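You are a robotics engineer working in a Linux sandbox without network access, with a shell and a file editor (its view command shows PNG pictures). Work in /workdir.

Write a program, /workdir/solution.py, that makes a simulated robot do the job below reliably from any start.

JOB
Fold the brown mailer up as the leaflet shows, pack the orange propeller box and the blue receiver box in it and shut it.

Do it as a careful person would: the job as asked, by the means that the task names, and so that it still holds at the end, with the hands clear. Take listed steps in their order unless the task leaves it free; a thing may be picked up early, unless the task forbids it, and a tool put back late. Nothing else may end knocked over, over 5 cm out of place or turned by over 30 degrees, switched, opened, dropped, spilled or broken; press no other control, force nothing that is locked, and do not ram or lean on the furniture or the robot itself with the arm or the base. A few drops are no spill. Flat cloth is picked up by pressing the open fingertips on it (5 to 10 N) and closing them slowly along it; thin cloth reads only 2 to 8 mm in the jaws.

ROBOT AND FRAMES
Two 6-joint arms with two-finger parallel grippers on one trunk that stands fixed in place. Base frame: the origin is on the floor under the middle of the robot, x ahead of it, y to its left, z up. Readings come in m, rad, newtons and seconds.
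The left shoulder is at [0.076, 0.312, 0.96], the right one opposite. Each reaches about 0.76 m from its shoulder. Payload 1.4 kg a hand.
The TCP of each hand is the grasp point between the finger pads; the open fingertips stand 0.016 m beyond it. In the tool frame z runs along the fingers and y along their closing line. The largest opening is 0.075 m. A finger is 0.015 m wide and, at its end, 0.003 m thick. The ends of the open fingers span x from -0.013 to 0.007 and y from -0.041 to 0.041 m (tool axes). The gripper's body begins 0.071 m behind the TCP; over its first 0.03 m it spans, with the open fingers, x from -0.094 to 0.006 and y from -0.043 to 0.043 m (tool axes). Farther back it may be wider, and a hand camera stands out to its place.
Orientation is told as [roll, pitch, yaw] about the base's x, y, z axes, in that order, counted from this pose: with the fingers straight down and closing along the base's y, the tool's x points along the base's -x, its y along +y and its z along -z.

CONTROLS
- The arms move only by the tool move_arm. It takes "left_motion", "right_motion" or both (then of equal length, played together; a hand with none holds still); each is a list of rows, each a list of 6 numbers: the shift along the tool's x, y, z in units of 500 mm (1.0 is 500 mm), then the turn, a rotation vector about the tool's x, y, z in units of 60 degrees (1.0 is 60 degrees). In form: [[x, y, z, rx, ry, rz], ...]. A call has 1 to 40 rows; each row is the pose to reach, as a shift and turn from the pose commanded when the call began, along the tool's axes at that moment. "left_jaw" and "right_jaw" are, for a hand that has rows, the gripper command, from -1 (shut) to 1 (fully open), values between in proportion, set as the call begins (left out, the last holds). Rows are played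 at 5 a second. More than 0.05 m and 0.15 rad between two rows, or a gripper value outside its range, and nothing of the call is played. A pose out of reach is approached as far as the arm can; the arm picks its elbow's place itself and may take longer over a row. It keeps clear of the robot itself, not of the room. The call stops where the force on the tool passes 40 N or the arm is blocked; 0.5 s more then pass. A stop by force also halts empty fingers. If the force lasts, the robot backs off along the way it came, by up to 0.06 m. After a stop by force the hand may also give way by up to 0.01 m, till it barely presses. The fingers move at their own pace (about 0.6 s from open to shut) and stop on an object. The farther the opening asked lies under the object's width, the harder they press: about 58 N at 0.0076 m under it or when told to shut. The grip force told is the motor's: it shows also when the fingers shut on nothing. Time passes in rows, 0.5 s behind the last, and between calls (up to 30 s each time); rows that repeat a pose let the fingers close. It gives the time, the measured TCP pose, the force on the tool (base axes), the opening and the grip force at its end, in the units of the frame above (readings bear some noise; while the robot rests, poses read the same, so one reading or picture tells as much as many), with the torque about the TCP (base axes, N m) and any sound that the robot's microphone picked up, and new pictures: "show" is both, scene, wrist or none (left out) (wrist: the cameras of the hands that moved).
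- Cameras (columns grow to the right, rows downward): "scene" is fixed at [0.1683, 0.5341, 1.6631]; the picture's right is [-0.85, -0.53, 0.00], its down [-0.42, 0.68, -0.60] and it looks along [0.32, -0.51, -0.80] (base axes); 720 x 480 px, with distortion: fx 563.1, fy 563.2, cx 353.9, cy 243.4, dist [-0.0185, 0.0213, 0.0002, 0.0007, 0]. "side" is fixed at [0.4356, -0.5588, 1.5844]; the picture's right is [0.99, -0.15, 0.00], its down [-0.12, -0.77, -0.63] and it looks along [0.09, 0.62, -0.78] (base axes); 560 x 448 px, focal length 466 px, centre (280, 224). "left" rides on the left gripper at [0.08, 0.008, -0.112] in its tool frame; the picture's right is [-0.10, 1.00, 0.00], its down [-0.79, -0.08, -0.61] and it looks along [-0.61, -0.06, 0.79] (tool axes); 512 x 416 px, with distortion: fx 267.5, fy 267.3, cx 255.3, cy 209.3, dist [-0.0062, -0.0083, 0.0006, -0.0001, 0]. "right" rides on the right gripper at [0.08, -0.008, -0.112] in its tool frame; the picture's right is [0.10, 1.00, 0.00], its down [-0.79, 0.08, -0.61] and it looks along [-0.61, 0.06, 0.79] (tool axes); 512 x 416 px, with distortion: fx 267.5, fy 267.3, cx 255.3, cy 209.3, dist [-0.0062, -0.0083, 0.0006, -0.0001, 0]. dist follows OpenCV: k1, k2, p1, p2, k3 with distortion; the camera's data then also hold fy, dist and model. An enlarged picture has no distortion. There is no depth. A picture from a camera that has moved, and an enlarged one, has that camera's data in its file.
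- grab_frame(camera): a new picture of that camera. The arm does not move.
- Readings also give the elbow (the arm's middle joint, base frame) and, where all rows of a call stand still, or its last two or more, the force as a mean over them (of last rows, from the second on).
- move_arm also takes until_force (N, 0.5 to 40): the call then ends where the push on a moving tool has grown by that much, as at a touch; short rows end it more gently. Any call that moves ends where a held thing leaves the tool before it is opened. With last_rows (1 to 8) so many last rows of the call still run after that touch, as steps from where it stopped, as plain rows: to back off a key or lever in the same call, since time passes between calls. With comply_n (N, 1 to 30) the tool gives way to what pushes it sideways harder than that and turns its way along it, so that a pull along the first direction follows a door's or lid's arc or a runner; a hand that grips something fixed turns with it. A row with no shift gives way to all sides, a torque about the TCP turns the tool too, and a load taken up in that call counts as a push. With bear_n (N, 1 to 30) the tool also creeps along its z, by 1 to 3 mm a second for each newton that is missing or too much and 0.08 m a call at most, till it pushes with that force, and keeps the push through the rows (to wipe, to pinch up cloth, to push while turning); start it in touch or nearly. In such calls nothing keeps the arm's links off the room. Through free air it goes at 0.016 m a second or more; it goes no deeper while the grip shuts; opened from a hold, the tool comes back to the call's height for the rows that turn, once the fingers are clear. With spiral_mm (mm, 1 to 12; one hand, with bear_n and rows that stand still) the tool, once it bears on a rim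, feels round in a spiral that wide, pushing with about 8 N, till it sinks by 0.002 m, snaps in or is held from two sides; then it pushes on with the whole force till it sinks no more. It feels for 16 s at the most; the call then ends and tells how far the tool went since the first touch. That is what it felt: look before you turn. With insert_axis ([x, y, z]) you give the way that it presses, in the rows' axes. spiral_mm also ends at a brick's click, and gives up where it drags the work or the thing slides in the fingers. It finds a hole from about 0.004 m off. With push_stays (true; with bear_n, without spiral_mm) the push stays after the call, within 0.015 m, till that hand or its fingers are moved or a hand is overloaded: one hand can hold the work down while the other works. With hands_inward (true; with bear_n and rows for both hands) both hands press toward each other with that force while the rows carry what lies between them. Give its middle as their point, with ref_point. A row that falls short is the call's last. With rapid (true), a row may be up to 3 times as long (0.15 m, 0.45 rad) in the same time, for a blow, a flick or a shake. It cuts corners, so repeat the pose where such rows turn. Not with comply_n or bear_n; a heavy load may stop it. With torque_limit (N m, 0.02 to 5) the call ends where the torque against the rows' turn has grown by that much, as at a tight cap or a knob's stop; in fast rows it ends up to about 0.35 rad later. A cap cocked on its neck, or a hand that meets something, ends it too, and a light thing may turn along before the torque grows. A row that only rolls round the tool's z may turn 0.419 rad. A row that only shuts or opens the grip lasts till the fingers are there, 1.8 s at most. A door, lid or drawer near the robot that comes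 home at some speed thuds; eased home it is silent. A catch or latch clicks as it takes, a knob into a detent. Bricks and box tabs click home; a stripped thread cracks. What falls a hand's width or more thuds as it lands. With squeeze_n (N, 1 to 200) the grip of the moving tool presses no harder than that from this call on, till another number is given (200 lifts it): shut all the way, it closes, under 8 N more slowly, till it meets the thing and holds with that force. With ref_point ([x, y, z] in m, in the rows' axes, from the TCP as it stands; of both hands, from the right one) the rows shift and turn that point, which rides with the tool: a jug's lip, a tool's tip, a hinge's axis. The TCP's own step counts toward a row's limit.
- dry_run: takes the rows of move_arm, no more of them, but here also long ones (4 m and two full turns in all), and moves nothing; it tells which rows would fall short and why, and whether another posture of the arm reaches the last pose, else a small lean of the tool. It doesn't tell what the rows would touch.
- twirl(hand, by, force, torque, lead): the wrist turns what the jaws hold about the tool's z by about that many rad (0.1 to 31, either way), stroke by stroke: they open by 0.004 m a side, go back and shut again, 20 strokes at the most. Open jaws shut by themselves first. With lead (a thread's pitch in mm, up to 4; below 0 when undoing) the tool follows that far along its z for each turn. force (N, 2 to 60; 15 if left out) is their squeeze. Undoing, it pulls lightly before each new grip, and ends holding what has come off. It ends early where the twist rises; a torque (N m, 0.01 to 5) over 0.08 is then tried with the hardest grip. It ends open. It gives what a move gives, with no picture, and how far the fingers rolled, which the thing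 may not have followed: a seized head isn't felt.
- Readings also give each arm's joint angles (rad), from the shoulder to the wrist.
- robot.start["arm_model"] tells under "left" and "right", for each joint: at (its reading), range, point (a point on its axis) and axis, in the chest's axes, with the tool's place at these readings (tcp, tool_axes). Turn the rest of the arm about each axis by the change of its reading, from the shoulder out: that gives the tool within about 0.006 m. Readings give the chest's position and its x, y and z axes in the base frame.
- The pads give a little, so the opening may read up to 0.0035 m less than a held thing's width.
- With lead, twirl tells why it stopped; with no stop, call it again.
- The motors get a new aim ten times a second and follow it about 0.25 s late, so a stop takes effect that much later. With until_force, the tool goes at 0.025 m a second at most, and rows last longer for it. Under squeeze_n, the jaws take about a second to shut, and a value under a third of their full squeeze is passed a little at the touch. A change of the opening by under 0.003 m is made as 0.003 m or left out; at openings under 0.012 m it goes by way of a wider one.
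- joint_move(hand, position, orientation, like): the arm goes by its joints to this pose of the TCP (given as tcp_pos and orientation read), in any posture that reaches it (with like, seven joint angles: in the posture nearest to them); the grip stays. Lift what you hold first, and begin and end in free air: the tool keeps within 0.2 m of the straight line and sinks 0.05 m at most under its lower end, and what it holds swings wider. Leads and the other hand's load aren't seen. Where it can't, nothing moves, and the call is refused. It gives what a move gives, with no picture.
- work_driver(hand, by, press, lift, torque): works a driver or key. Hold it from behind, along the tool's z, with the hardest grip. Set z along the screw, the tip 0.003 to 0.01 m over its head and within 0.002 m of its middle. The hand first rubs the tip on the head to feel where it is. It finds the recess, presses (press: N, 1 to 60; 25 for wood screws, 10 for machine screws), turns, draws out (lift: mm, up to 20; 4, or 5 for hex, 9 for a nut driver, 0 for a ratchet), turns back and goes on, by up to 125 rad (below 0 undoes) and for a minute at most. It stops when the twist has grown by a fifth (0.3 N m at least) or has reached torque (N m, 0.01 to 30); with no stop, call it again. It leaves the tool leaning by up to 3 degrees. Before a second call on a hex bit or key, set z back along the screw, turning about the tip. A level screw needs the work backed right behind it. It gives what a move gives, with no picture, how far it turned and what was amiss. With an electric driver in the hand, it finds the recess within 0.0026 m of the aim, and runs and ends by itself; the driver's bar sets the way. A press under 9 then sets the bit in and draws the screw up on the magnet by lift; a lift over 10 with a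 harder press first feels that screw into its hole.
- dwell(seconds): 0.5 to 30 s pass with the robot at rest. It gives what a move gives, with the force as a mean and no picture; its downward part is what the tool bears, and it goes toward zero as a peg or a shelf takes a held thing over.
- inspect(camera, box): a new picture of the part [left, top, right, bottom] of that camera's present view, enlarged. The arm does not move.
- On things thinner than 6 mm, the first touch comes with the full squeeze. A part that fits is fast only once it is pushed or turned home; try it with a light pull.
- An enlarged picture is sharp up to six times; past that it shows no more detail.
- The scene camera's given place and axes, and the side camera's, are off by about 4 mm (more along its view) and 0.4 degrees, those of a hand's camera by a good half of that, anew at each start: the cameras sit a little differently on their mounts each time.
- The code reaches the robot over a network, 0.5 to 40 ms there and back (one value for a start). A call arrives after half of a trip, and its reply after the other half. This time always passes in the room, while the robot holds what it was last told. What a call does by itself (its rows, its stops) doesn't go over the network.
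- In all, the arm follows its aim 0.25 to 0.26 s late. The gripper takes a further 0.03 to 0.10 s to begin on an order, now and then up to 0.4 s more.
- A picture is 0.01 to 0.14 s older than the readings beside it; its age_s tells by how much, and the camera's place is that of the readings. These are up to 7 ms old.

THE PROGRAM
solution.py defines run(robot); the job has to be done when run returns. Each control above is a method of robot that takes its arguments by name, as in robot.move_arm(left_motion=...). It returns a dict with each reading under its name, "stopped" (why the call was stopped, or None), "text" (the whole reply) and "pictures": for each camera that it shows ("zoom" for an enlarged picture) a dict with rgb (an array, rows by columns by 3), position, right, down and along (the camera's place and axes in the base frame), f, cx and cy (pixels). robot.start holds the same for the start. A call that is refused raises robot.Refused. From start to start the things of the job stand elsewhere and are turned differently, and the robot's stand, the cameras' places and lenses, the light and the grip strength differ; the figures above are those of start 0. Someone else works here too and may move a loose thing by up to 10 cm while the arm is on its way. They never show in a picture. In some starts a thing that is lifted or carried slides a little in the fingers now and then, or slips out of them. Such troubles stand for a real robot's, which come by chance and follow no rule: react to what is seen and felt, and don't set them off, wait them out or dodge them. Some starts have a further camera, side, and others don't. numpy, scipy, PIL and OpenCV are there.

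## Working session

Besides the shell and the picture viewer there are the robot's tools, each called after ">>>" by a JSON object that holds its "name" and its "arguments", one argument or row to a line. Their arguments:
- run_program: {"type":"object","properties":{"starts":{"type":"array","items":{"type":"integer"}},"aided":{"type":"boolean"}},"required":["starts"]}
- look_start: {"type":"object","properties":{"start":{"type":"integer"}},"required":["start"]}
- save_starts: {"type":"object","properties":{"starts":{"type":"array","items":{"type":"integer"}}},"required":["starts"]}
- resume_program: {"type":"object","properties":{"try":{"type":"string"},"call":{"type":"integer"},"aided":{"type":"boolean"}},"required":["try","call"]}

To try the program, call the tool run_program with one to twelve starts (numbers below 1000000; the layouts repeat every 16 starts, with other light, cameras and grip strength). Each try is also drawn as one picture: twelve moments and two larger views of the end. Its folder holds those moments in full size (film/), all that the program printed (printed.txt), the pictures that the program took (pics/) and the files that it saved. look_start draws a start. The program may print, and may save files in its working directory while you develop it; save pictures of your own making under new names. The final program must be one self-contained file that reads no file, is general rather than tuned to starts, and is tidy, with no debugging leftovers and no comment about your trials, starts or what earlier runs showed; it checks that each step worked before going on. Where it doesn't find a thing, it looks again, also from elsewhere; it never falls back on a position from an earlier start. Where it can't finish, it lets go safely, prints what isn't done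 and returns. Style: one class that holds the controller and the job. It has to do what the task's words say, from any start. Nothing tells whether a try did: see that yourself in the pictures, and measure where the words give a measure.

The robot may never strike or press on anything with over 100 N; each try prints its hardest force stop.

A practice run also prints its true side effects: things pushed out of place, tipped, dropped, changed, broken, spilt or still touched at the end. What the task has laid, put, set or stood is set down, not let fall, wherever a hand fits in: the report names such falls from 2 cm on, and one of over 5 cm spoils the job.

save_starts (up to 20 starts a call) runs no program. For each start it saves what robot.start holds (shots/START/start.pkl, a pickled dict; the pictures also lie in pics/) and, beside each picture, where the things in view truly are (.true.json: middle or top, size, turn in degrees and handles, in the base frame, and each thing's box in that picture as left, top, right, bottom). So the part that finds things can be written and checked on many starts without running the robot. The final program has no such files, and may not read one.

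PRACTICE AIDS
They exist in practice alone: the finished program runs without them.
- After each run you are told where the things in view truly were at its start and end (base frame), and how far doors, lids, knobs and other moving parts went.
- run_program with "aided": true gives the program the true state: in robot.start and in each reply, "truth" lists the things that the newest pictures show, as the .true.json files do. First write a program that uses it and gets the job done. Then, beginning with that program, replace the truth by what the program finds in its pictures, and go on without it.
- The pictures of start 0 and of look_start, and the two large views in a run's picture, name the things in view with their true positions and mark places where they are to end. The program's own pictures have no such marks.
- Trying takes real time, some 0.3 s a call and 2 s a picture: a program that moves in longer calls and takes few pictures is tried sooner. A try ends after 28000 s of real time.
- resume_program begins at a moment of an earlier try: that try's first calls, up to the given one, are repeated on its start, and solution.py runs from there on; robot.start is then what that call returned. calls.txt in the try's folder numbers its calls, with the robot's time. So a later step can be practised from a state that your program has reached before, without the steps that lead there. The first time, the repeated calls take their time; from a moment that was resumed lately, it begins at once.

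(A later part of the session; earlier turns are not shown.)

>>> {"name": "run_program", "arguments": {
  "starts": [160,173,167,168,176,177,178,179,180,181,182,183]
}}

```text
start 160: the program ran to its end; ended at 1418 s after 767 calls; force stops 1, the hardest at 40 N; side effects: none; picture: runs/110_start160/film.png
truly, at the start (base frame, m): brown mailer middle [0.483, 0.06, 0.741], turned -116.0 degrees; orange propeller box middle [0.571, 0.349, 0.748], turned -163.0 degrees; brown mailer inside top [0.487, 0.058, 0.742], turned -116.0 degrees; blue receiver box middle [0.527, -0.27, 0.748], turned 140.0 degrees; quadcopter motor middle [0.434, -0.485, 0.754], turned -50.0 degrees; quadcopter motor middle [0.434, -0.42, 0.754], turned 30.0 degrees; yellow flight battery middle [0.509, -0.415, 0.75], turned -78.0 degrees; orange propeller middle [0.589, -0.415, 0.768], turned -95.0 degrees; quadcopter frame middle [0.569, -0.656, 0.76], turned -90.0 degrees; blue propeller middle [0.644, -0.415, 0.768], turned -92.0 degrees; long peg board middle [0.644, -0.415, 0.755], turned -90.0 degrees; arm middle [0.506, 0.705, 0.763], turned -140.0 degrees; white aerial middle [0.699, -0.415, 0.79], turned -90.0 degrees; scrap tray middle [0.569, 0.495, 0.755], turned -90.0 degrees; green motor board middle [0.509, -0.84, 0.745], turned -15.0 degrees; gold thumb nut middle [0.559, 0.696, 0.768], turned -90.0 degrees
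truly, at the end (base frame, m): brown mailer middle [0.396, -0.025, 0.741], turned -93.0 degrees; orange propeller box middle [0.425, -0.03, 0.75], turned 86.0 degrees; blue receiver box middle [0.383, -0.024, 0.75], turned 87.0 degrees; quadcopter motor middle [0.434, -0.42, 0.754], turned 30.0 degrees; brown mailer right wall top middle [0.391, -0.109, 0.798], turned to 88.0 degrees (shut 90.0, open 0.0); quadcopter motor middle [0.434, -0.485, 0.754], turned -50.0 degrees; brown mailer right outer wall middle [0.391, -0.111, 0.77], turned to 89.5 degrees (shut 90.0, open 0.0); brown mailer right lid wing middle [0.391, -0.103, 0.775], turned to 89.0 degrees (shut 90.0, open 0.0); brown mailer right inner wall middle [0.391, -0.106, 0.77], turned to 91.2 degrees (shut 90.0, open 0.0); yellow flight battery middle [0.509, -0.415, 0.75], turned -78.0 degrees; brown mailer left wall top middle [0.401, 0.058, 0.798], turned to 92.8 degrees (shut 90.0, open 0.0); brown mailer left front ear middle [0.372, 0.06, 0.768], turned to 89.4 degrees (shut 90.0, open 0.0); brown mailer left outer wall middle [0.401, 0.06, 0.77], turned to 89.5 degrees (shut 90.0, open 0.0); brown mailer left inner wall middle [0.4, 0.055, 0.77], turned to 86.4 degrees (shut 90.0, open 0.0); brown mailer left lid wing middle [0.4, 0.052, 0.775], turned to 90.9 degrees (shut 90.0, open 0.0); brown mailer lid middle [0.396, -0.025, 0.796], turned to 91.1 degrees (shut 90.0, open 0.0)
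truly, parts that move: brown mailer left front ear turns from 90 (shut) to 0 (open) degrees: -0 at the start, -11.3 to 148.3 on the way, 89.4 at the end; brown mailer right inner wall turns from 90 (shut) to 0 (open) degrees: -0 at the start, -0 to 107.2 on the way, 91.2 at the end; brown mailer front wall turns from 90 (shut) to 0 (open) degrees: 0 at the start, 0 to 143.5 on the way, 89.2 at the end; brown mailer left inner wall turns from 90 (shut) to 0 (open) degrees: -0 at the start, -0.3 to 108.1 on the way, 86.4 at the end; brown mailer left wall top turns from 90 (shut) to 0 (open) degrees: -0 at the start, -0.6 to 94.4 on the way, 92.8 at the end; brown mailer right wall top turns from 90 (shut) to 0 (open) degrees: -0 at the start, -2 to 103.7 on the way, 88 at the end; brown mailer left outer wall turns from 90 (shut) to 0 (open) degrees: -0 at the start, -2.3 to 93 on the way, 89.5 at the end; brown mailer left back ear turns from 90 (shut) to 0 (open) degrees: 0 at the start, -19.6 to 141.8 on the way, 89.5 at the end

start 173: the program ran to its end; ended at 1484 s after 778 calls; force stops 0; side effects: none; picture: runs/110_start173/film.png
truly, at the start (base frame, m): brown mailer middle [0.464, -0.135, 0.741], turned -177.0 degrees; orange propeller box middle [0.356, 0.14, 0.748], turned -14.0 degrees; brown mailer inside top [0.464, -0.139, 0.742], turned -177.0 degrees; blue receiver box middle [0.31, -0.366, 0.748], turned 97.0 degrees; brown mailer right front ear middle [0.355, -0.062, 0.741], turned to -0.0 degrees (shut 90.0, open 0.0); brown mailer right back ear middle [0.362, -0.217, 0.741], turned to 0.0 degrees (shut 90.0, open 0.0); brown mailer right inner wall middle [0.289, -0.143, 0.741], turned to -0.0 degrees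 (shut 90.0, open 0.0); brown mailer right lid wing middle [0.373, -0.298, 0.741], turned to 0.0 degrees (shut 90.0, open 0.0); brown mailer right wall top middle [0.319, -0.142, 0.741], turned to -0.0 degrees (shut 90.0, open 0.0); brown mailer right outer wall middle [0.349, -0.14, 0.741], turned to -0.0 degrees (shut 90.0, open 0.0); brown mailer front wall middle [0.46, -0.056, 0.741], turned to 0.0 degrees (shut 90.0, open 0.0); brown mailer back wall middle [0.468, -0.214, 0.741], turned to -0.0 degrees (shut 90.0, open 0.0); brown mailer lid middle [0.471, -0.292, 0.741], turned to -0.0 degrees (shut 90.0, open 0.0); brown mailer tuck flap middle [0.475, -0.368, 0.741], turned to -0.0 degrees (shut 90.0, open 0.0); brown mailer left back ear middle [0.573, -0.207, 0.741], turned to 0.0 degrees (shut 90.0, open 0.0); brown mailer left lid wing middle [0.57, -0.289, 0.741], turned to 0.0 degrees (shut 90.0, open 0.0)
truly, at the end (base frame, m): brown mailer middle [0.414, -0.077, 0.741], turned -93.0 degrees; orange propeller box middle [0.445, -0.082, 0.75], turned -93.0 degrees; brown mailer inside top [0.418, -0.077, 0.742], turned -93.0 degrees; blue receiver box middle [0.403, -0.074, 0.75], turned 87.0 degrees; scrap tray middle [0.419, 0.345, 0.755], turned -90.0 degrees; brown mailer right wall top middle [0.41, -0.161, 0.798], turned to 91.1 degrees (shut 90.0, open 0.0); brown mailer right outer wall middle [0.41, -0.163, 0.77], turned to 89.5 degrees (shut 90.0, open 0.0); brown mailer right lid wing middle [0.41, -0.155, 0.775], turned to 89.0 degrees (shut 90.0, open 0.0); brown mailer right inner wall middle [0.41, -0.158, 0.77], turned to 88.2 degrees (shut 90.0, open 0.0); arm middle [0.356, 0.555, 0.763], turned -140.0 degrees; gold thumb nut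 middle [0.409, 0.546, 0.768], turned -90.0 degrees; quadcopter motor middle [0.284, -0.57, 0.754], turned 30.0 degrees; yellow flight battery middle [0.359, -0.565, 0.75], turned -78.0 degrees; brown mailer front wall middle [0.363, -0.074, 0.769], turned to 89.3 degrees (shut 90.0, open 0.0); brown mailer lid middle [0.414, -0.077, 0.796], turned to 91.3 degrees (shut 90.0, open 0.0); brown mailer tuck flap middle [0.365, -0.074, 0.768], turned to 88.3 degrees (shut 90.0, open 0.0)
truly, parts that move: brown mailer right front ear turns from 90 (shut) to 0 (open) degrees: -0 at the start, -15.4 to 151.3 on the way, 89.4 at the end; brown mailer right back ear turns from 90 (shut) to 0 (open) degrees: 0 at the start, -23.8 to 139.4 on the way, 89.4 at the end; brown mailer right inner wall turns from 90 (shut) to 0 (open) degrees: -0 at the start, -0.4 to 108.7 on the way, 88.2 at the end; brown mailer right lid wing turns from 90 (shut) to 0 (open) degrees: 0 at the start, 0 to 148.6 on the way, 89 at the end; brown mailer right wall top turns from 90 (shut) to 0 (open) degrees: -0 at the start, -2.4 to 103.5 on the way, 91.1 at the end; brown mailer right outer wall turns from 90 (shut) to 0 (open) degrees: -0 at the start, -0.2 to 92.3 on the way, 89.5 at the end; brown mailer front wall turns from 90 (shut) to 0 (open) degrees: 0 at the start, 0 to 145.4 on the way, 89.3 at the end; brown mailer back wall turns from 90 (shut) to 0 (open) degrees: -0 at the start, -0.2 to 150.6 on the way, 91.1 at the end

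start 167: the program ran to its end; ended at 1460 s after 803 calls; force stops 1, the hardest at 40 N; side effects: none; picture: runs/110_start167/film.png
truly, at the start (base frame, m): brown mailer middle [0.337, 0.014, 0.741], turned 175.0 degrees; orange propeller box middle [0.365, 0.201, 0.748], turned -11.0 degrees; brown mailer inside top [0.337, 0.01, 0.742], turned 175.0 degrees; blue receiver box middle [0.405, -0.324, 0.748], turned 57.0 degrees; orange propeller middle [0.389, -0.465, 0.768], turned -95.0 degrees; brown mailer front wall middle [0.344, 0.093, 0.741], turned to 0.0 degrees (shut 90.0, open 0.0); yellow flight battery middle [0.309, -0.465, 0.75], turned -78.0 degrees; quadcopter motor middle [0.234, -0.535, 0.754], turned -50.0 degrees; brown mailer right front ear middle [0.239, 0.101, 0.741], turned to -0.0 degrees (shut 90.0, open 0.0); quadcopter motor middle [0.234, -0.47, 0.754], turned 30.0 degrees; blue propeller middle [0.444, -0.465, 0.768], turned -92.0 degrees; brown mailer right outer wall middle [0.223, 0.024, 0.741], turned to -0.0 degrees (shut 90.0, open 0.0); brown mailer left front ear middle [0.449, 0.082, 0.741], turned to -0.0 degrees (shut 90.0, open 0.0); white aerial middle [0.499, -0.465, 0.79], turned -90.0 degrees; long peg board middle [0.444, -0.465, 0.755], turned -90.0 degrees; brown mailer right wall top middle [0.192, 0.027, 0.741], turned to -0.0 degrees (shut 90.0, open 0.0)
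truly, at the end (base frame, m): brown mailer middle [0.422, -0.025, 0.741], turned -93.0 degrees; orange propeller box middle [0.449, -0.027, 0.75], turned -92.0 degrees; blue receiver box middle [0.406, -0.021, 0.75], turned 88.0 degrees; yellow flight battery middle [0.309, -0.465, 0.75], turned -78.0 degrees; scrap tray middle [0.369, 0.445, 0.755], turned -90.0 degrees; orange propeller middle [0.389, -0.465, 0.768], turned -95.0 degrees; quadcopter motor middle [0.234, -0.47, 0.754], turned 30.0 degrees; blue propeller middle [0.444, -0.465, 0.768], turned -92.0 degrees; long peg board middle [0.444, -0.465, 0.755], turned -90.0 degrees; white aerial middle [0.499, -0.465, 0.79], turned -90.0 degrees; quadcopter motor middle [0.234, -0.535, 0.754], turned -50.0 degrees; brown mailer right wall top middle [0.418, -0.109, 0.798], turned to 88.2 degrees (shut 90.0, open 0.0); brown mailer right outer wall middle [0.417, -0.111, 0.77], turned to 89.5 degrees (shut 90.0, open 0.0); brown mailer right inner wall middle [0.418, -0.106, 0.77], turned to 91.0 degrees (shut 90.0, open 0.0); brown mailer right lid wing middle [0.418, -0.102, 0.775], turned to 92.5 degrees (shut 90.0, open 0.0); brown mailer left wall top middle [0.426, 0.059, 0.798], turned to 88.6 degrees (shut 90.0, open 0.0)
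truly, parts that move: brown mailer front wall turns from 90 (shut) to 0 (open) degrees: 0 at the start, 0 to 147 on the way, 89.4 at the end; brown mailer right front ear turns from 90 (shut) to 0 (open) degrees: -0 at the start, -21.6 to 151 on the way, 89.4 at the end; brown mailer right outer wall turns from 90 (shut) to 0 (open) degrees: -0 at the start, -0.2 to 92.1 on the way, 89.5 at the end; brown mailer left front ear turns from 90 (shut) to 0 (open) degrees: -0 at the start, -21.6 to 150.3 on the way, 89.4 at the end; brown mailer right wall top turns from 90 (shut) to 0 (open) degrees: -0 at the start, -1 to 103.5 on the way, 88.2 at the end; brown mailer tuck flap turns from 90 (shut) to 0 (open) degrees: -0 at the start, -0 to 122 on the way, 88.1 at the end; brown mailer lid turns from 90 (shut) to 0 (open) degrees: -0 at the start, -59.8 to 91.5 on the way, 91.5 at the end; brown mailer right lid wing turns from 90 (shut) to 0 (open) degrees: 0 at the start, 0 to 155.7 on the way, 92.5 at the end

start 168: the program ran to its end; ended at 1285 s after 685 calls; force stops 0; side effects: none; picture: runs/110_start168/film.png
truly, at the start (base frame, m): brown mailer middle [0.391, -0.023, 0.741], turned -159.0 degrees; orange propeller box middle [0.323, 0.196, 0.748], turned 96.0 degrees; brown mailer inside top [0.393, -0.027, 0.742], turned -159.0 degrees; blue receiver box middle [0.336, -0.42, 0.748], turned 20.0 degrees; brown mailer right lid wing middle [0.356, -0.207, 0.741], turned to 0.0 degrees (shut 90.0, open 0.0); brown mailer right back ear middle [0.321, -0.134, 0.741], turned to 0.0 degrees (shut 90.0, open 0.0); brown mailer lid middle [0.448, -0.17, 0.741], turned to -0.0 degrees (shut 90.0, open 0.0); brown mailer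 back wall middle [0.42, -0.097, 0.741], turned to -0.0 degrees (shut 90.0, open 0.0); arm middle [0.356, 0.555, 0.763], turned -140.0 degrees; brown mailer tuck flap middle [0.475, -0.241, 0.741], turned to -0.0 degrees (shut 90.0, open 0.0); brown mailer right outer wall middle [0.284, -0.064, 0.741], turned to -0.0 degrees (shut 90.0, open 0.0); brown mailer right wall top middle [0.256, -0.075, 0.741], turned to -0.0 degrees (shut 90.0, open 0.0); brown mailer right inner wall middle [0.228, -0.086, 0.741], turned to -0.0 degrees (shut 90.0, open 0.0); gold thumb nut middle [0.409, 0.546, 0.768], turned -90.0 degrees; scrap tray middle [0.419, 0.345, 0.755], turned -90.0 degrees; brown mailer left lid wing middle [0.54, -0.136, 0.741], turned to 0.0 degrees (shut 90.0, open 0.0)
truly, at the end (base frame, m): brown mailer middle [0.411, -0.074, 0.741], turned -93.0 degrees; orange propeller box middle [0.442, -0.078, 0.75], turned 87.0 degrees; blue receiver box middle [0.4, -0.071, 0.75], turned 87.0 degrees; scrap tray middle [0.419, 0.345, 0.755], turned -90.0 degrees; brown mailer right wall top middle [0.406, -0.158, 0.798], turned to 87.9 degrees (shut 90.0, open 0.0); brown mailer right outer wall middle [0.406, -0.16, 0.77], turned to 89.5 degrees (shut 90.0, open 0.0); brown mailer right inner wall middle [0.407, -0.155, 0.77], turned to 91.4 degrees (shut 90.0, open 0.0); brown mailer right lid wing middle [0.407, -0.151, 0.775], turned to 91.4 degrees (shut 90.0, open 0.0); arm middle [0.356, 0.555, 0.763], turned -140.0 degrees; gold thumb nut middle [0.409, 0.546, 0.768], turned -90.0 degrees; quadcopter motor middle [0.284, -0.57, 0.754], turned 30.0 degrees; yellow flight battery middle [0.359, -0.565, 0.75], turned -78.0 degrees; brown mailer lid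 middle [0.412, -0.074, 0.796], turned to 91.3 degrees (shut 90.0, open 0.0); brown mailer front wall middle [0.36, -0.071, 0.769], turned to 89.4 degrees (shut 90.0, open 0.0); brown mailer tuck flap middle [0.362, -0.071, 0.768], turned to 88.2 degrees (shut 90.0, open 0.0); orange propeller middle [0.439, -0.565, 0.768], turned -95.0 degrees
truly, parts that move: brown mailer right lid wing turns from 90 (shut) to 0 (open) degrees: 0 at the start, 0 to 154.1 on the way, 91.4 at the end; brown mailer right back ear turns from 90 (shut) to 0 (open) degrees: 0 at the start, -24.8 to 145.6 on the way, 89.4 at the end; brown mailer lid turns from 90 (shut) to 0 (open) degrees: -0 at the start, -61 to 91.4 on the way, 91.3 at the end; brown mailer back wall turns from 90 (shut) to 0 (open) degrees: -0 at the start, -0.6 to 151 on the way, 91 at the end; brown mailer tuck flap turns from 90 (shut) to 0 (open) degrees: -0 at the start, -0 to 119.2 on the way, 88.2 at the end; brown mailer right outer wall turns from 90 (shut) to 0 (open) degrees: -0 at the start, -0.2 to 92.5 on the way, 89.5 at the end; brown mailer right wall top turns from 90 (shut) to 0 (open) degrees: -0 at the start, -0 to 103.4 on the way, 87.9 at the end; brown mailer right inner wall turns from 90 (shut) to 0 (open) degrees: -0 at the start, -0.7 to 109.4 on the way, 91.4 at the end

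start 176: the program ran to its end; ended at 1405 s after 744 calls; force stops 0; side effects: none; picture: runs/110_start176/film.png
truly, at the start (base frame, m): brown mailer middle [0.483, 0.06, 0.741], turned -116.0 degrees; orange propeller box middle [0.571, 0.349, 0.748], turned -163.0 degrees; brown mailer inside top [0.487, 0.058, 0.742], turned -116.0 degrees; blue receiver box middle [0.527, -0.27, 0.748], turned 140.0 degrees; brown mailer right inner wall middle [0.406, -0.098, 0.741], turned to -0.0 degrees (shut 90.0, open 0.0); brown mailer right wall top middle [0.419, -0.071, 0.741], turned to -0.0 degrees (shut 90.0, open 0.0); brown mailer right front ear middle [0.367, -0.001, 0.741], turned to -0.0 degrees (shut 90.0, open 0.0); brown mailer right outer wall middle [0.433, -0.043, 0.741], turned to -0.0 degrees (shut 90.0, open 0.0); brown mailer right back ear middle [0.507, -0.069, 0.741], turned to 0.0 degrees (shut 90.0, open 0.0); brown mailer front wall middle [0.412, 0.095, 0.741], turned to 0.0 degrees (shut 90.0, open 0.0); brown mailer right lid wing middle [0.583, -0.098, 0.741], turned to 0.0 degrees (shut 90.0, open 0.0); brown mailer back wall middle [0.555, 0.025, 0.741], turned to -0.0 degrees (shut 90.0, open 0.0); arm middle [0.505, 0.706, 0.763], turned -140.0 degrees; brown mailer lid middle [0.625, -0.009, 0.741], turned to -0.0 degrees (shut 90.0, open 0.0); brown mailer left front ear middle [0.46, 0.189, 0.741], turned to -0.0 degrees (shut 90.0, open 0.0); scrap tray middle [0.569, 0.495, 0.755], turned -90.0 degrees
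truly, at the end (base frame, m): brown mailer middle [0.404, -0.022, 0.741], turned -93.0 degrees; orange propeller box middle [0.433, -0.023, 0.75], turned 87.0 degrees; blue receiver box middle [0.39, -0.02, 0.75], turned 86.0 degrees; quadcopter motor middle [0.434, -0.42, 0.754], turned 30.0 degrees; quadcopter motor middle [0.434, -0.485, 0.754], turned -50.0 degrees; brown mailer right wall top middle [0.399, -0.106, 0.798], turned to 88.0 degrees (shut 90.0, open 0.0); yellow flight battery middle [0.509, -0.415, 0.75], turned -78.0 degrees; brown mailer right outer wall middle [0.399, -0.108, 0.77], turned to 89.5 degrees (shut 90.0, open 0.0); brown mailer right inner wall middle [0.4, -0.103, 0.77], turned to 91.3 degrees (shut 90.0, open 0.0); brown mailer right lid wing middle [0.4, -0.1, 0.775], turned to 90.3 degrees (shut 90.0, open 0.0); brown mailer left wall top middle [0.408, 0.061, 0.798], turned to 87.7 degrees (shut 90.0, open 0.0); brown mailer left front ear middle [0.379, 0.062, 0.768], turned to 89.4 degrees (shut 90.0, open 0.0); brown mailer left outer wall middle [0.408, 0.063, 0.77], turned to 89.5 degrees (shut 90.0, open 0.0); brown mailer left inner wall middle [0.408, 0.058, 0.77], turned to 91.5 degrees (shut 90.0, open 0.0); brown mailer left lid wing middle [0.407, 0.054, 0.775], turned to 91.4 degrees (shut 90.0, open 0.0); orange propeller middle [0.589, -0.415, 0.768], turned -95.0 degrees
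truly, parts that move: brown mailer right inner wall turns from 90 (shut) to 0 (open) degrees: -0 at the start, -0.3 to 108.3 on the way, 91.3 at the end; brown mailer right wall top turns from 90 (shut) to 0 (open) degrees: -0 at the start, -0.2 to 103.6 on the way, 88 at the end; brown mailer right front ear turns from 90 (shut) to 0 (open) degrees: -0 at the start, -17.2 to 149.7 on the way, 89.4 at the end; brown mailer right outer wall turns from 90 (shut) to 0 (open) degrees: -0 at the start, -0.2 to 92.2 on the way, 89.5 at the end; brown mailer right back ear turns from 90 (shut) to 0 (open) degrees: 0 at the start, -17.4 to 142 on the way, 89.4 at the end; brown mailer front wall turns from 90 (shut) to 0 (open) degrees: 0 at the start, 0 to 145.6 on the way, 89.4 at the end; brown mailer right lid wing turns from 90 (shut) to 0 (open) degrees: 0 at the start, 0 to 152.6 on the way, 90.3 at the end; brown mailer back wall turns from 90 (shut) to 0 (open) degrees: -0 at the start, -0.6 to 148.4 on the way, 90.9 at the end

start 177: the program ran to its end; ended at 1333 s after 729 calls; force stops 0; side effects: none; picture: runs/110_start177/film.png
truly, at the start (base frame, m): brown mailer middle [0.324, -0.042, 0.741], turned -89.0 degrees; orange propeller box middle [0.477, 0.256, 0.748], turned -166.0 degrees; brown mailer inside top [0.328, -0.042, 0.742], turned -89.0 degrees; blue receiver box middle [0.359, -0.35, 0.748], turned -15.0 degrees; quadcopter motor middle [0.284, -0.535, 0.754], turned -50.0 degrees; quadcopter motor middle [0.284, -0.47, 0.754], turned 30.0 degrees; yellow flight battery middle [0.359, -0.465, 0.75], turned -78.0 degrees; scrap tray middle [0.419, 0.445, 0.755], turned -90.0 degrees; orange propeller middle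 [0.439, -0.465, 0.768], turned -95.0 degrees; quadcopter frame middle [0.419, -0.706, 0.76], turned -90.0 degrees; arm middle [0.356, 0.655, 0.763], turned -140.0 degrees; blue propeller middle [0.494, -0.465, 0.768], turned -92.0 degrees; long peg board middle [0.494, -0.465, 0.755], turned -90.0 degrees; gold thumb nut middle [0.409, 0.646, 0.768], turned -90.0 degrees; white aerial middle [0.549, -0.465, 0.79], turned -90.0 degrees; arm middle [0.462, 0.655, 0.763], turned -40.0 degrees
truly, at the end (base frame, m): brown mailer middle [0.408, -0.026, 0.741], turned -94.0 degrees; orange propeller box middle [0.438, -0.029, 0.75], turned 86.0 degrees; brown mailer inside top [0.412, -0.026, 0.742], turned -94.0 degrees; blue receiver box middle [0.396, -0.023, 0.75], turned -94.0 degrees; quadcopter motor middle [0.284, -0.47, 0.754], turned 30.0 degrees; yellow flight battery middle [0.359, -0.465, 0.75], turned -78.0 degrees; scrap tray middle [0.419, 0.445, 0.755], turned -90.0 degrees; orange propeller middle [0.439, -0.465, 0.768], turned -95.0 degrees; quadcopter motor middle [0.284, -0.535, 0.754], turned -50.0 degrees; brown mailer right wall top middle [0.402, -0.11, 0.798], turned to 89.0 degrees (shut 90.0, open 0.0); blue propeller middle [0.494, -0.465, 0.768], turned -92.0 degrees; brown mailer right outer wall middle [0.402, -0.112, 0.77], turned to 89.5 degrees (shut 90.0, open 0.0); brown mailer right inner wall middle [0.402, -0.107, 0.77], turned to 90.3 degrees (shut 90.0, open 0.0); brown mailer right lid wing middle [0.402, -0.102, 0.775], turned to 92.7 degrees (shut 90.0, open 0.0); long peg board middle [0.494, -0.465, 0.755], turned -90.0 degrees; white aerial middle [0.549, -0.465, 0.79], turned -90.0 degrees
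truly, parts that move: brown mailer right inner wall turns from 90 (shut) to 0 (open) degrees: -0 at the start, -0 to 107.5 on the way, 90.3 at the end; brown mailer right wall top turns from 90 (shut) to 0 (open) degrees: -0 at the start, -1.3 to 103.7 on the way, 89 at the end; brown mailer right outer wall turns from 90 (shut) to 0 (open) degrees: -0 at the start, -0.2 to 91.9 on the way, 89.5 at the end; brown mailer right front ear turns from 90 (shut) to 0 (open) degrees: -0 at the start, -20.5 to 147.3 on the way, 89.4 at the end; brown mailer left inner wall turns from 90 (shut) to 0 (open) degrees: -0 at the start, -0.2 to 107.6 on the way, 91 at the end; brown mailer right back ear turns from 90 (shut) to 0 (open) degrees: 0 at the start, -20.4 to 146.1 on the way, 89.4 at the end; brown mailer left back ear turns from 90 (shut) to 0 (open) degrees: 0 at the start, -20.4 to 146.5 on the way, 89.5 at the end; brown mailer left lid wing turns from 90 (shut) to 0 (open) degrees: 0 at the start, -0.2 to 155.1 on the way, 92.1 at the end

start 178: the program ran to its end; ended at 1595 s after 863 calls; force stops 0; side effects: none; picture: runs/110_start178/film.png
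truly, at the start (base frame, m): brown mailer middle [0.392, -0.06, 0.741], turned -84.0 degrees; orange propeller box middle [0.579, 0.179, 0.748], turned 143.0 degrees; brown mailer inside top [0.396, -0.06, 0.742], turned -84.0 degrees; blue receiver box middle [0.53, -0.328, 0.748], turned -76.0 degrees; quadcopter motor middle [0.334, -0.57, 0.754], turned 30.0 degrees; quadcopter motor middle [0.334, -0.635, 0.754], turned -50.0 degrees; yellow flight battery middle [0.409, -0.565, 0.75], turned -78.0 degrees; orange propeller middle [0.489, -0.565, 0.768], turned -95.0 degrees; arm middle [0.406, 0.555, 0.763], turned -140.0 degrees; gold thumb nut middle [0.459, 0.546, 0.768], turned -90.0 degrees; blue propeller middle [0.544, -0.565, 0.768], turned -92.0 degrees; scrap tray middle [0.469, 0.345, 0.755], turned -90.0 degrees; long peg board middle [0.544, -0.565, 0.755], turned -90.0 degrees; top deck middle [0.459, 0.6, 0.766], turned -90.0 degrees; white aerial middle [0.599, -0.565, 0.79], turned -90.0 degrees; carbon bottom plate middle [0.459, 0.6, 0.754], turned -90.0 degrees
truly, at the end (base frame, m): brown mailer middle [0.421, -0.064, 0.741], turned -94.0 degrees; orange propeller box middle [0.451, -0.068, 0.75], turned 86.0 degrees; blue receiver box middle [0.409, -0.06, 0.75], turned -94.0 degrees; scrap tray middle [0.469, 0.345, 0.755], turned -90.0 degrees; brown mailer right wall top middle [0.415, -0.147, 0.798], turned to 90.1 degrees (shut 90.0, open 0.0); brown mailer right outer wall middle [0.415, -0.15, 0.77], turned to 89.5 degrees (shut 90.0, open 0.0); brown mailer right inner wall middle [0.415, -0.144, 0.77], turned to 89.2 degrees (shut 90.0, open 0.0); brown mailer right lid wing middle [0.415, -0.14, 0.775], turned to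 92.6 degrees (shut 90.0, open 0.0); arm middle [0.406, 0.555, 0.763], turned -140.0 degrees; quadcopter motor middle [0.334, -0.57, 0.754], turned 30.0 degrees; gold thumb nut middle [0.459, 0.546, 0.768], turned -90.0 degrees; yellow flight battery middle [0.409, -0.565, 0.75], turned -78.0 degrees; brown mailer lid middle [0.421, -0.064, 0.796], turned to 91.3 degrees (shut 90.0, open 0.0); brown mailer front wall middle [0.37, -0.06, 0.769], turned to 89.3 degrees (shut 90.0, open 0.0); brown mailer tuck flap middle [0.372, -0.06, 0.768], turned to 88.3 degrees (shut 90.0, open 0.0); orange propeller middle [0.489, -0.565, 0.768], turned -95.0 degrees
truly, parts that move: brown mailer right inner wall turns from 90 (shut) to 0 (open) degrees: -0 at the start, -0.3 to 107.8 on the way, 89.2 at the end; brown mailer right front ear turns from 90 (shut) to 0 (open) degrees: -0 at the start, -14 to 149.4 on the way, 89.4 at the end; brown mailer right wall top turns from 90 (shut) to 0 (open) degrees: -0 at the start, -2.7 to 103.5 on the way, 90.1 at the end; brown mailer right outer wall turns from 90 (shut) to 0 (open) degrees: -0 at the start, -0.2 to 92.6 on the way, 89.5 at the end; brown mailer left inner wall turns from 90 (shut) to 0 (open) degrees: -0 at the start, -0.7 to 109.2 on the way, 91.7 at the end; brown mailer right back ear turns from 90 (shut) to 0 (open) degrees: 0 at the start, -22.3 to 147.2 on the way, 89.4 at the end; brown mailer left wall top turns from 90 (shut) to 0 (open) degrees: -0 at the start, -0.8 to 93.5 on the way, 87.6 at the end; brown mailer left back ear turns from 90 (shut) to 0 (open) degrees: 0 at the start, -22.3 to 140.3 on the way, 89.5 at the end

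start 179: the program ran to its end; ended at 1426 s after 768 calls; force stops 0; side effects: none; picture: runs/110_start179/film.png
truly, at the start (base frame, m): brown mailer middle [0.299, 0.006, 0.741], turned -110.0 degrees; orange propeller box middle [0.519, 0.227, 0.748], turned 118.0 degrees; brown mailer inside top [0.302, 0.005, 0.742], turned -110.0 degrees; blue receiver box middle [0.32, -0.282, 0.748], turned 29.0 degrees; scrap tray middle [0.369, 0.495, 0.755], turned -90.0 degrees; brown mailer right back ear middle [0.336, -0.12, 0.741], turned to 0.0 degrees (shut 90.0, open 0.0); brown mailer right outer wall middle [0.26, -0.102, 0.741], turned to -0.0 degrees (shut 90.0, open 0.0); brown mailer right wall top middle [0.25, -0.131, 0.741], turned to -0.0 degrees (shut 90.0, open 0.0); brown mailer right inner wall middle [0.24, -0.159, 0.741], turned to -0.0 degrees (shut 90.0, open 0.0); brown mailer back wall middle [0.374, -0.021, 0.741], turned to -0.0 degrees (shut 90.0, open 0.0); brown mailer right lid wing middle [0.415, -0.14, 0.741], turned to 0.0 degrees (shut 90.0, open 0.0); brown mailer right front ear middle [0.19, -0.067, 0.741], turned to -0.0 degrees (shut 90.0, open 0.0); gold thumb nut middle [0.359, 0.696, 0.768], turned -90.0 degrees; brown mailer lid middle [0.447, -0.047, 0.741], turned to -0.0 degrees (shut 90.0, open 0.0); arm middle [0.306, 0.705, 0.763], turned -140.0 degrees; brown mailer front wall middle [0.224, 0.033, 0.741], turned to 0.0 degrees (shut 90.0, open 0.0)
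truly, at the end (base frame, m): brown mailer middle [0.407, -0.024, 0.741], turned -94.0 degrees; orange propeller box middle [0.436, -0.024, 0.75], turned 87.0 degrees; brown mailer inside top [0.411, -0.024, 0.742], turned -94.0 degrees; blue receiver box middle [0.394, -0.022, 0.75], turned 86.0 degrees; yellow flight battery middle [0.309, -0.415, 0.75], turned -78.0 degrees; orange propeller middle [0.389, -0.415, 0.768], turned -95.0 degrees; quadcopter motor middle [0.234, -0.42, 0.754], turned 30.0 degrees; blue propeller middle [0.444, -0.415, 0.768], turned -92.0 degrees; quadcopter motor middle [0.234, -0.485, 0.754], turned -50.0 degrees; long peg board middle [0.444, -0.415, 0.755], turned -90.0 degrees; white aerial middle [0.499, -0.415, 0.79], turned -90.0 degrees; scrap tray middle [0.369, 0.495, 0.755], turned -90.0 degrees; brown mailer right wall top middle [0.402, -0.108, 0.798], turned to 88.7 degrees (shut 90.0, open 0.0); brown mailer right outer wall middle [0.401, -0.11, 0.77], turned to 89.5 degrees (shut 90.0, open 0.0); brown mailer right inner wall middle [0.402, -0.105, 0.77], turned to 90.5 degrees (shut 90.0, open 0.0); brown mailer right lid wing middle [0.402, -0.101, 0.775], turned to 90.7 degrees (shut 90.0, open 0.0)
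truly, parts that move: brown mailer right back ear turns from 90 (shut) to 0 (open) degrees: 0 at the start, -21.2 to 143 on the way, 89.4 at the end; brown mailer right outer wall turns from 90 (shut) to 0 (open) degrees: -0 at the start, -0.3 to 91.8 on the way, 89.5 at the end; brown mailer right wall top turns from 90 (shut) to 0 (open) degrees: -0 at the start, -0.4 to 103.5 on the way, 88.7 at the end; brown mailer right inner wall turns from 90 (shut) to 0 (open) degrees: -0 at the start, -0.5 to 108.9 on the way, 90.5 at the end; brown mailer back wall turns from 90 (shut) to 0 (open) degrees: -0 at the start, -0.2 to 149.7 on the way, 91 at the end; brown mailer right lid wing turns from 90 (shut) to 0 (open) degrees: 0 at the start, 0 to 152.8 on the way, 90.7 at the end; brown mailer right front ear turns from 90 (shut) to 0 (open) degrees: -0 at the start, -16.7 to 149.5 on the way, 89.4 at the end; brown mailer lid turns from 90 (shut) to 0 (open) degrees: -0 at the start, -60.6 to 91.3 on the way, 91.3 at the end

start 180: the program ran to its end; ended at 1323 s after 710 calls; force stops 0; side effects: none; picture: runs/110_start180/film.png
truly, at the start (base frame, m): brown mailer middle [0.464, -0.021, 0.741], turned -173.0 degrees; orange propeller box middle [0.525, 0.203, 0.748], turned 83.0 degrees; brown mailer inside top [0.465, -0.025, 0.742], turned -173.0 degrees; blue receiver box middle [0.522, -0.341, 0.748], turned 143.0 degrees; brown mailer right front ear middle [0.349, 0.042, 0.741], turned to -0.0 degrees (shut 90.0, open 0.0); brown mailer right outer wall middle [0.35, -0.036, 0.741], turned to -0.0 degrees (shut 90.0, open 0.0); brown mailer right wall top middle [0.32, -0.04, 0.741], turned to -0.0 degrees (shut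 90.0, open 0.0); brown mailer right inner wall middle [0.29, -0.044, 0.741], turned to -0.0 degrees (shut 90.0, open 0.0); brown mailer front wall middle [0.454, 0.057, 0.741], turned to 0.0 degrees (shut 90.0, open 0.0); quadcopter motor middle [0.334, -0.52, 0.754], turned 30.0 degrees; brown mailer right back ear middle [0.369, -0.112, 0.741], turned to 0.0 degrees (shut 90.0, open 0.0); quadcopter motor middle [0.334, -0.585, 0.754], turned -50.0 degrees; yellow flight battery middle [0.409, -0.515, 0.75], turned -78.0 degrees; brown mailer back wall middle [0.474, -0.1, 0.741], turned to -0.0 degrees (shut 90.0, open 0.0); brown mailer left front ear middle [0.559, 0.07, 0.741], turned to -0.0 degrees (shut 90.0, open 0.0); brown mailer left outer wall middle [0.578, -0.006, 0.741], turned to -0.0 degrees (shut 90.0, open 0.0)
truly, at the end (base frame, m): brown mailer middle [0.418, -0.038, 0.741], turned -90.0 degrees; orange propeller box middle [0.448, -0.038, 0.75], turned 90.0 degrees; brown mailer inside top [0.422, -0.038, 0.742], turned -90.0 degrees; blue receiver box middle [0.406, -0.037, 0.75], turned 90.0 degrees; scrap tray middle [0.469, 0.395, 0.755], turned -90.0 degrees; quadcopter motor middle [0.334, -0.52, 0.754], turned 30.0 degrees; brown mailer right wall top middle [0.418, -0.122, 0.798], turned to 88.5 degrees (shut 90.0, open 0.0); yellow flight battery middle [0.409, -0.515, 0.75], turned -78.0 degrees; brown mailer right outer wall middle [0.418, -0.124, 0.77], turned to 89.5 degrees (shut 90.0, open 0.0); brown mailer right inner wall middle [0.418, -0.119, 0.77], turned to 90.8 degrees (shut 90.0, open 0.0); brown mailer right lid wing middle [0.418, -0.116, 0.775], turned to 90.5 degrees (shut 90.0, open 0.0); orange propeller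 middle [0.489, -0.515, 0.768], turned -95.0 degrees; quadcopter motor middle [0.334, -0.585, 0.754], turned -50.0 degrees; arm middle [0.406, 0.605, 0.763], turned -140.0 degrees; brown mailer left wall top middle [0.419, 0.045, 0.798], turned to 94.7 degrees (shut 90.0, open 0.0); brown mailer left front ear middle [0.39, 0.045, 0.768], turned to 89.4 degrees (shut 90.0, open 0.0)
truly, parts that move: brown mailer right front ear turns from 90 (shut) to 0 (open) degrees: -0 at the start, -16.3 to 150.4 on the way, 89.4 at the end; brown mailer right outer wall turns from 90 (shut) to 0 (open) degrees: -0 at the start, -0.2 to 92.4 on the way, 89.5 at the end; brown mailer right wall top turns from 90 (shut) to 0 (open) degrees: -0 at the start, -1.2 to 103.4 on the way, 88.5 at the end; brown mailer right inner wall turns from 90 (shut) to 0 (open) degrees: -0 at the start, -0.5 to 107.7 on the way, 90.8 at the end; brown mailer front wall turns from 90 (shut) to 0 (open) degrees: 0 at the start, 0 to 145.4 on the way, 89.4 at the end; brown mailer right back ear turns from 90 (shut) to 0 (open) degrees: 0 at the start, -19 to 143.1 on the way, 89.4 at the end; brown mailer back wall turns from 90 (shut) to 0 (open) degrees: -0 at the start, -0.2 to 149 on the way, 91 at the end; brown mailer left front ear turns from 90 (shut) to 0 (open) degrees: -0 at the start, -16.3 to 146.9 on the way, 89.4 at the end

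start 181: the program ran to its end; ended at 1311 s after 715 calls; force stops 0; side effects: none; picture: runs/110_start181/film.png
truly, at the start (base frame, m): brown mailer middle [0.447, 0.033, 0.741], turned 57.0 degrees; orange propeller box middle [0.423, 0.302, 0.748], turned -111.0 degrees; brown mailer inside top [0.443, 0.035, 0.742], turned 57.0 degrees; blue receiver box middle [0.594, -0.22, 0.748], turned -137.0 degrees; brown mailer right lid wing middle [0.366, 0.202, 0.741], turned to 0.0 degrees (shut 90.0, open 0.0); brown mailer lid middle [0.314, 0.118, 0.741], turned to -0.0 degrees (shut 90.0, open 0.0); brown mailer right back ear middle [0.438, 0.164, 0.741], turned to 0.0 degrees (shut 90.0, open 0.0); brown mailer tuck flap middle [0.251, 0.159, 0.741], turned to -0.0 degrees (shut 90.0, open 0.0); brown mailer back wall middle [0.38, 0.076, 0.741], turned to -0.0 degrees (shut 90.0, open 0.0); quadcopter motor middle [0.284, -0.47, 0.754], turned 30.0 degrees; yellow flight battery middle [0.359, -0.465, 0.75], turned -78.0 degrees; quadcopter motor middle [0.284, -0.535, 0.754], turned -50.0 degrees; brown mailer left lid wing middle [0.26, 0.036, 0.741], turned to 0.0 degrees (shut 90.0, open 0.0); brown mailer right outer wall middle [0.509, 0.129, 0.741], turned to -0.0 degrees (shut 90.0, open 0.0); brown mailer right wall top middle [0.525, 0.155, 0.741], turned to -0.0 degrees (shut 90.0, open 0.0); orange propeller middle [0.439, -0.465, 0.768], turned -95.0 degrees
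truly, at the end (base frame, m): brown mailer middle [0.406, -0.021, 0.741], turned -93.0 degrees; orange propeller box middle [0.436, -0.021, 0.75], turned -93.0 degrees; blue receiver box middle [0.394, -0.019, 0.75], turned -93.0 degrees; quadcopter motor middle [0.284, -0.47, 0.754], turned 30.0 degrees; yellow flight battery middle [0.359, -0.465, 0.75], turned -78.0 degrees; scrap tray middle [0.419, 0.445, 0.755], turned -90.0 degrees; orange propeller middle [0.439, -0.465, 0.768], turned -95.0 degrees; quadcopter motor middle [0.284, -0.535, 0.754], turned -50.0 degrees; brown mailer right wall top middle [0.402, -0.104, 0.798], turned to 88.3 degrees (shut 90.0, open 0.0); blue propeller middle [0.494, -0.465, 0.768], turned -92.0 degrees; brown mailer right outer wall middle [0.401, -0.106, 0.77], turned to 89.5 degrees (shut 90.0, open 0.0); brown mailer right inner wall middle [0.402, -0.101, 0.77], turned to 90.9 degrees (shut 90.0, open 0.0); brown mailer right lid wing middle [0.402, -0.098, 0.775], turned to 91.1 degrees (shut 90.0, open 0.0); long peg board middle [0.494, -0.465, 0.755], turned -90.0 degrees; white aerial middle [0.549, -0.465, 0.79], turned -90.0 degrees; brown mailer left wall top middle [0.41, 0.063, 0.798], turned to 94.8 degrees (shut 90.0, open 0.0)
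truly, parts that move: brown mailer right lid wing turns from 90 (shut) to 0 (open) degrees: 0 at the start, 0 to 153.6 on the way, 91.1 at the end; brown mailer lid turns from 90 (shut) to 0 (open) degrees: -0 at the start, -59.7 to 91.3 on the way, 91.3 at the end; brown mailer right back ear turns from 90 (shut) to 0 (open) degrees: 0 at the start, -19.8 to 145 on the way, 89.5 at the end; brown mailer tuck flap turns from 90 (shut) to 0 (open) degrees: -0 at the start, -0 to 121.3 on the way, 88.3 at the end; brown mailer back wall turns from 90 (shut) to 0 (open) degrees: -0 at the start, -0.2 to 149.2 on the way, 91.1 at the end; brown mailer left lid wing turns from 90 (shut) to 0 (open) degrees: 0 at the start, 0 to 158.8 on the way, 94.4 at the end; brown mailer right outer wall turns from 90 (shut) to 0 (open) degrees: -0 at the start, -0.2 to 92.7 on the way, 89.5 at the end; brown mailer right wall top turns from 90 (shut) to 0 (open) degrees: -0 at the start, -1.3 to 103.5 on the way, 88.3 at the end

start 182: the program ran to its end; ended at 1391 s after 739 calls; force stops 0; side effects: none; picture: runs/110_start182/film.png
truly, at the start (base frame, m): brown mailer middle [0.424, -0.001, 0.741], turned -61.0 degrees; orange propeller box middle [0.375, 0.277, 0.748], turned 63.0 degrees; brown mailer inside top [0.427, 0.001, 0.742], turned -61.0 degrees; blue receiver box middle [0.571, -0.3, 0.748], turned -44.0 degrees; brown mailer left inner wall middle [0.339, 0.152, 0.741], turned to -0.0 degrees (shut 90.0, open 0.0); brown mailer left wall top middle [0.353, 0.126, 0.741], turned to -0.0 degrees (shut 90.0, open 0.0); brown mailer left outer wall middle [0.368, 0.099, 0.741], turned to -0.0 degrees (shut 90.0, open 0.0); brown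 mailer left front ear middle [0.305, 0.053, 0.741], turned to -0.0 degrees (shut 90.0, open 0.0); brown mailer left back ear middle [0.44, 0.129, 0.741], turned to 0.0 degrees (shut 90.0, open 0.0); brown mailer front wall middle [0.355, -0.039, 0.741], turned to 0.0 degrees (shut 90.0, open 0.0); quadcopter motor middle [0.284, -0.47, 0.754], turned 30.0 degrees; quadcopter motor middle [0.284, -0.535, 0.754], turned -50.0 degrees; brown mailer back wall middle [0.493, 0.038, 0.741], turned to -0.0 degrees (shut 90.0, open 0.0); yellow flight battery middle [0.359, -0.465, 0.75], turned -78.0 degrees; brown mailer left lid wing middle [0.515, 0.163, 0.741], turned to 0.0 degrees (shut 90.0, open 0.0); orange propeller middle [0.439, -0.465, 0.768], turned -95.0 degrees
truly, at the end (base frame, m): brown mailer middle [0.411, -0.025, 0.741], turned -94.0 degrees; orange propeller box middle [0.441, -0.027, 0.75], turned -94.0 degrees; brown mailer inside top [0.415, -0.025, 0.742], turned -94.0 degrees; blue receiver box middle [0.399, -0.023, 0.75], turned -94.0 degrees; quadcopter motor middle [0.284, -0.47, 0.754], turned 30.0 degrees; yellow flight battery middle [0.359, -0.465, 0.75], turned -78.0 degrees; scrap tray middle [0.419, 0.445, 0.755], turned -90.0 degrees; orange propeller middle [0.439, -0.465, 0.768], turned -95.0 degrees; quadcopter motor middle [0.284, -0.535, 0.754], turned -50.0 degrees; brown mailer right wall top middle [0.406, -0.108, 0.798], turned to 87.1 degrees (shut 90.0, open 0.0); blue propeller middle [0.494, -0.465, 0.768], turned -92.0 degrees; brown mailer right outer wall middle [0.406, -0.11, 0.77], turned to 89.5 degrees (shut 90.0, open 0.0); brown mailer right inner wall middle [0.406, -0.105, 0.77], turned to 92.1 degrees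 (shut 90.0, open 0.0); brown mailer right lid wing middle [0.406, -0.101, 0.775], turned to 92.6 degrees (shut 90.0, open 0.0); long peg board middle [0.494, -0.465, 0.755], turned -90.0 degrees; white aerial middle [0.549, -0.465, 0.79], turned -90.0 degrees
truly, parts that move: brown mailer left inner wall turns from 90 (shut) to 0 (open) degrees: -0 at the start, -0.6 to 106.8 on the way, 90.4 at the end; brown mailer left wall top turns from 90 (shut) to 0 (open) degrees: -0 at the start, -3 to 100 on the way, 88.9 at the end; brown mailer left outer wall turns from 90 (shut) to 0 (open) degrees: -0 at the start, -0.3 to 92.3 on the way, 89.5 at the end; brown mailer left front ear turns from 90 (shut) to 0 (open) degrees: -0 at the start, -22.5 to 147.5 on the way, 89.4 at the end; brown mailer left back ear turns from 90 (shut) to 0 (open) degrees: 0 at the start, -19.2 to 143.3 on the way, 89.5 at the end; brown mailer front wall turns from 90 (shut) to 0 (open) degrees: 0 at the start, 0 to 147.3 on the way, 89.4 at the end; brown mailer back wall turns from 90 (shut) to 0 (open) degrees: -0 at the start, -0.6 to 149 on the way, 90.9 at the end; brown mailer left lid wing turns from 90 (shut) to 0 (open) degrees: 0 at the start, -0.7 to 156.4 on the way, 92.9 at the end

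start 183: the program ran to its end; ended at 1226 s after 677 calls; force stops 0; side effects: none; picture: runs/110_start183/film.png
truly, at the start (base frame, m): brown mailer middle [0.337, 0.014, 0.741], turned 175.0 degrees; orange propeller box middle [0.365, 0.201, 0.748], turned -11.0 degrees; brown mailer inside top [0.337, 0.01, 0.742], turned 175.0 degrees; blue receiver box middle [0.405, -0.324, 0.748], turned 57.0 degrees; brown mailer lid middle [0.323, -0.143, 0.741], turned to -0.0 degrees (shut 90.0, open 0.0); scrap tray middle [0.369, 0.445, 0.755], turned -90.0 degrees; brown mailer back wall middle [0.33, -0.065, 0.741], turned to -0.0 degrees (shut 90.0, open 0.0); brown mailer right lid wing middle [0.224, -0.136, 0.741], turned to 0.0 degrees (shut 90.0, open 0.0); gold thumb nut middle [0.359, 0.646, 0.768], turned -90.0 degrees; brown mailer tuck flap middle [0.316, -0.218, 0.741], turned to -0.0 degrees (shut 90.0, open 0.0); brown mailer right back ear middle [0.225, -0.054, 0.741], turned to 0.0 degrees (shut 90.0, open 0.0); brown mailer left lid wing middle [0.421, -0.153, 0.741], turned to 0.0 degrees (shut 90.0, open 0.0); arm middle [0.306, 0.655, 0.763], turned -140.0 degrees; brown mailer left back ear middle [0.435, -0.073, 0.741], turned to 0.0 degrees (shut 90.0, open 0.0); arm middle [0.412, 0.655, 0.763], turned -40.0 degrees; top deck middle [0.359, 0.7, 0.766], turned -90.0 degrees
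truly, at the end (base frame, m): brown mailer middle [0.414, -0.021, 0.741], turned -92.0 degrees; orange propeller box middle [0.442, -0.023, 0.75], turned -92.0 degrees; brown mailer inside top [0.418, -0.022, 0.742], turned -92.0 degrees; blue receiver box middle [0.4, -0.017, 0.75], turned 88.0 degrees; yellow flight battery middle [0.309, -0.465, 0.75], turned -78.0 degrees; scrap tray middle [0.369, 0.445, 0.755], turned -90.0 degrees; orange propeller middle [0.389, -0.465, 0.768], turned -95.0 degrees; quadcopter motor middle [0.234, -0.47, 0.754], turned 30.0 degrees; blue propeller middle [0.444, -0.465, 0.768], turned -92.0 degrees; long peg board middle [0.444, -0.465, 0.755], turned -90.0 degrees; white aerial middle [0.499, -0.465, 0.79], turned -90.0 degrees; brown mailer right wall top middle [0.41, -0.105, 0.798], turned to 89.8 degrees (shut 90.0, open 0.0); quadcopter motor middle [0.234, -0.535, 0.754], turned -50.0 degrees; brown mailer right front ear middle [0.381, -0.104, 0.768], turned to 89.4 degrees (shut 90.0, open 0.0); brown mailer right outer wall middle [0.41, -0.107, 0.77], turned to 89.5 degrees (shut 90.0, open 0.0); brown mailer right inner wall middle [0.41, -0.102, 0.77], turned to 89.4 degrees (shut 90.0, open 0.0)
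truly, parts that move: brown mailer lid turns from 90 (shut) to 0 (open) degrees: -0 at the start, -60.6 to 91.3 on the way, 91.3 at the end; brown mailer back wall turns from 90 (shut) to 0 (open) degrees: -0 at the start, -1 to 150 on the way, 91.1 at the end; brown mailer right lid wing turns from 90 (shut) to 0 (open) degrees: 0 at the start, 0 to 155.4 on the way, 92.3 at the end; brown mailer tuck flap turns from 90 (shut) to 0 (open) degrees: -0 at the start, -0 to 124.6 on the way, 88.3 at the end; brown mailer right back ear turns from 90 (shut) to 0 (open) degrees: 0 at the start, -22.1 to 148.9 on the way, 89.4 at the end; brown mailer left lid wing turns from 90 (shut) to 0 (open) degrees: 0 at the start, 0 to 153.6 on the way, 91.1 at the end; brown mailer left back ear turns from 90 (shut) to 0 (open) degrees: 0 at the start, -22.1 to 141.6 on the way, 89.5 at the end; brown mailer front wall turns from 90 (shut) to 0 (open) degrees: 0 at the start, 0 to 144.7 on the way, 89.3 at the end
```

```bash
cd /workdir; python ver.py 110; cat ver.py; wc -c runs/110_*/printed.txt
```

```text
import sys
from util import *
ims=[]
for d in sorted(glob.glob(f'runs/{sys.argv[1]}_start*')):
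    fs=sorted(glob.glob(f'{d}/pics/*_right.png'),key=lambda f:int(f.split('/')[-1].split('_')[0]))
    t=open(d+'/printed.txt').read()
    if t: print(d,t)
    im=np.hstack([np.array(Image.open(fs[k]).convert('RGB').crop((150,0,365,215))) for k in(-6,-1)]).copy()
    cv2.putText(im,d.split('start')[1],(3,18),0,.6,(255,255,0),2); ims.append(im)
sheet(ims,3,'v/a.png')
0 runs/110_start160/printed.txt
0 runs/110_start167/printed.txt
0 runs/110_start168/printed.txt
0 runs/110_start173/printed.txt
0 runs/110_start176/printed.txt
0 runs/110_start177/printed.txt
0 runs/110_start178/printed.txt
0 runs/110_start179/printed.txt
0 runs/110_start180/printed.txt
0 runs/110_start181/printed.txt
0 runs/110_start182/printed.txt
0 runs/110_start183/printed.txt
0 total
```

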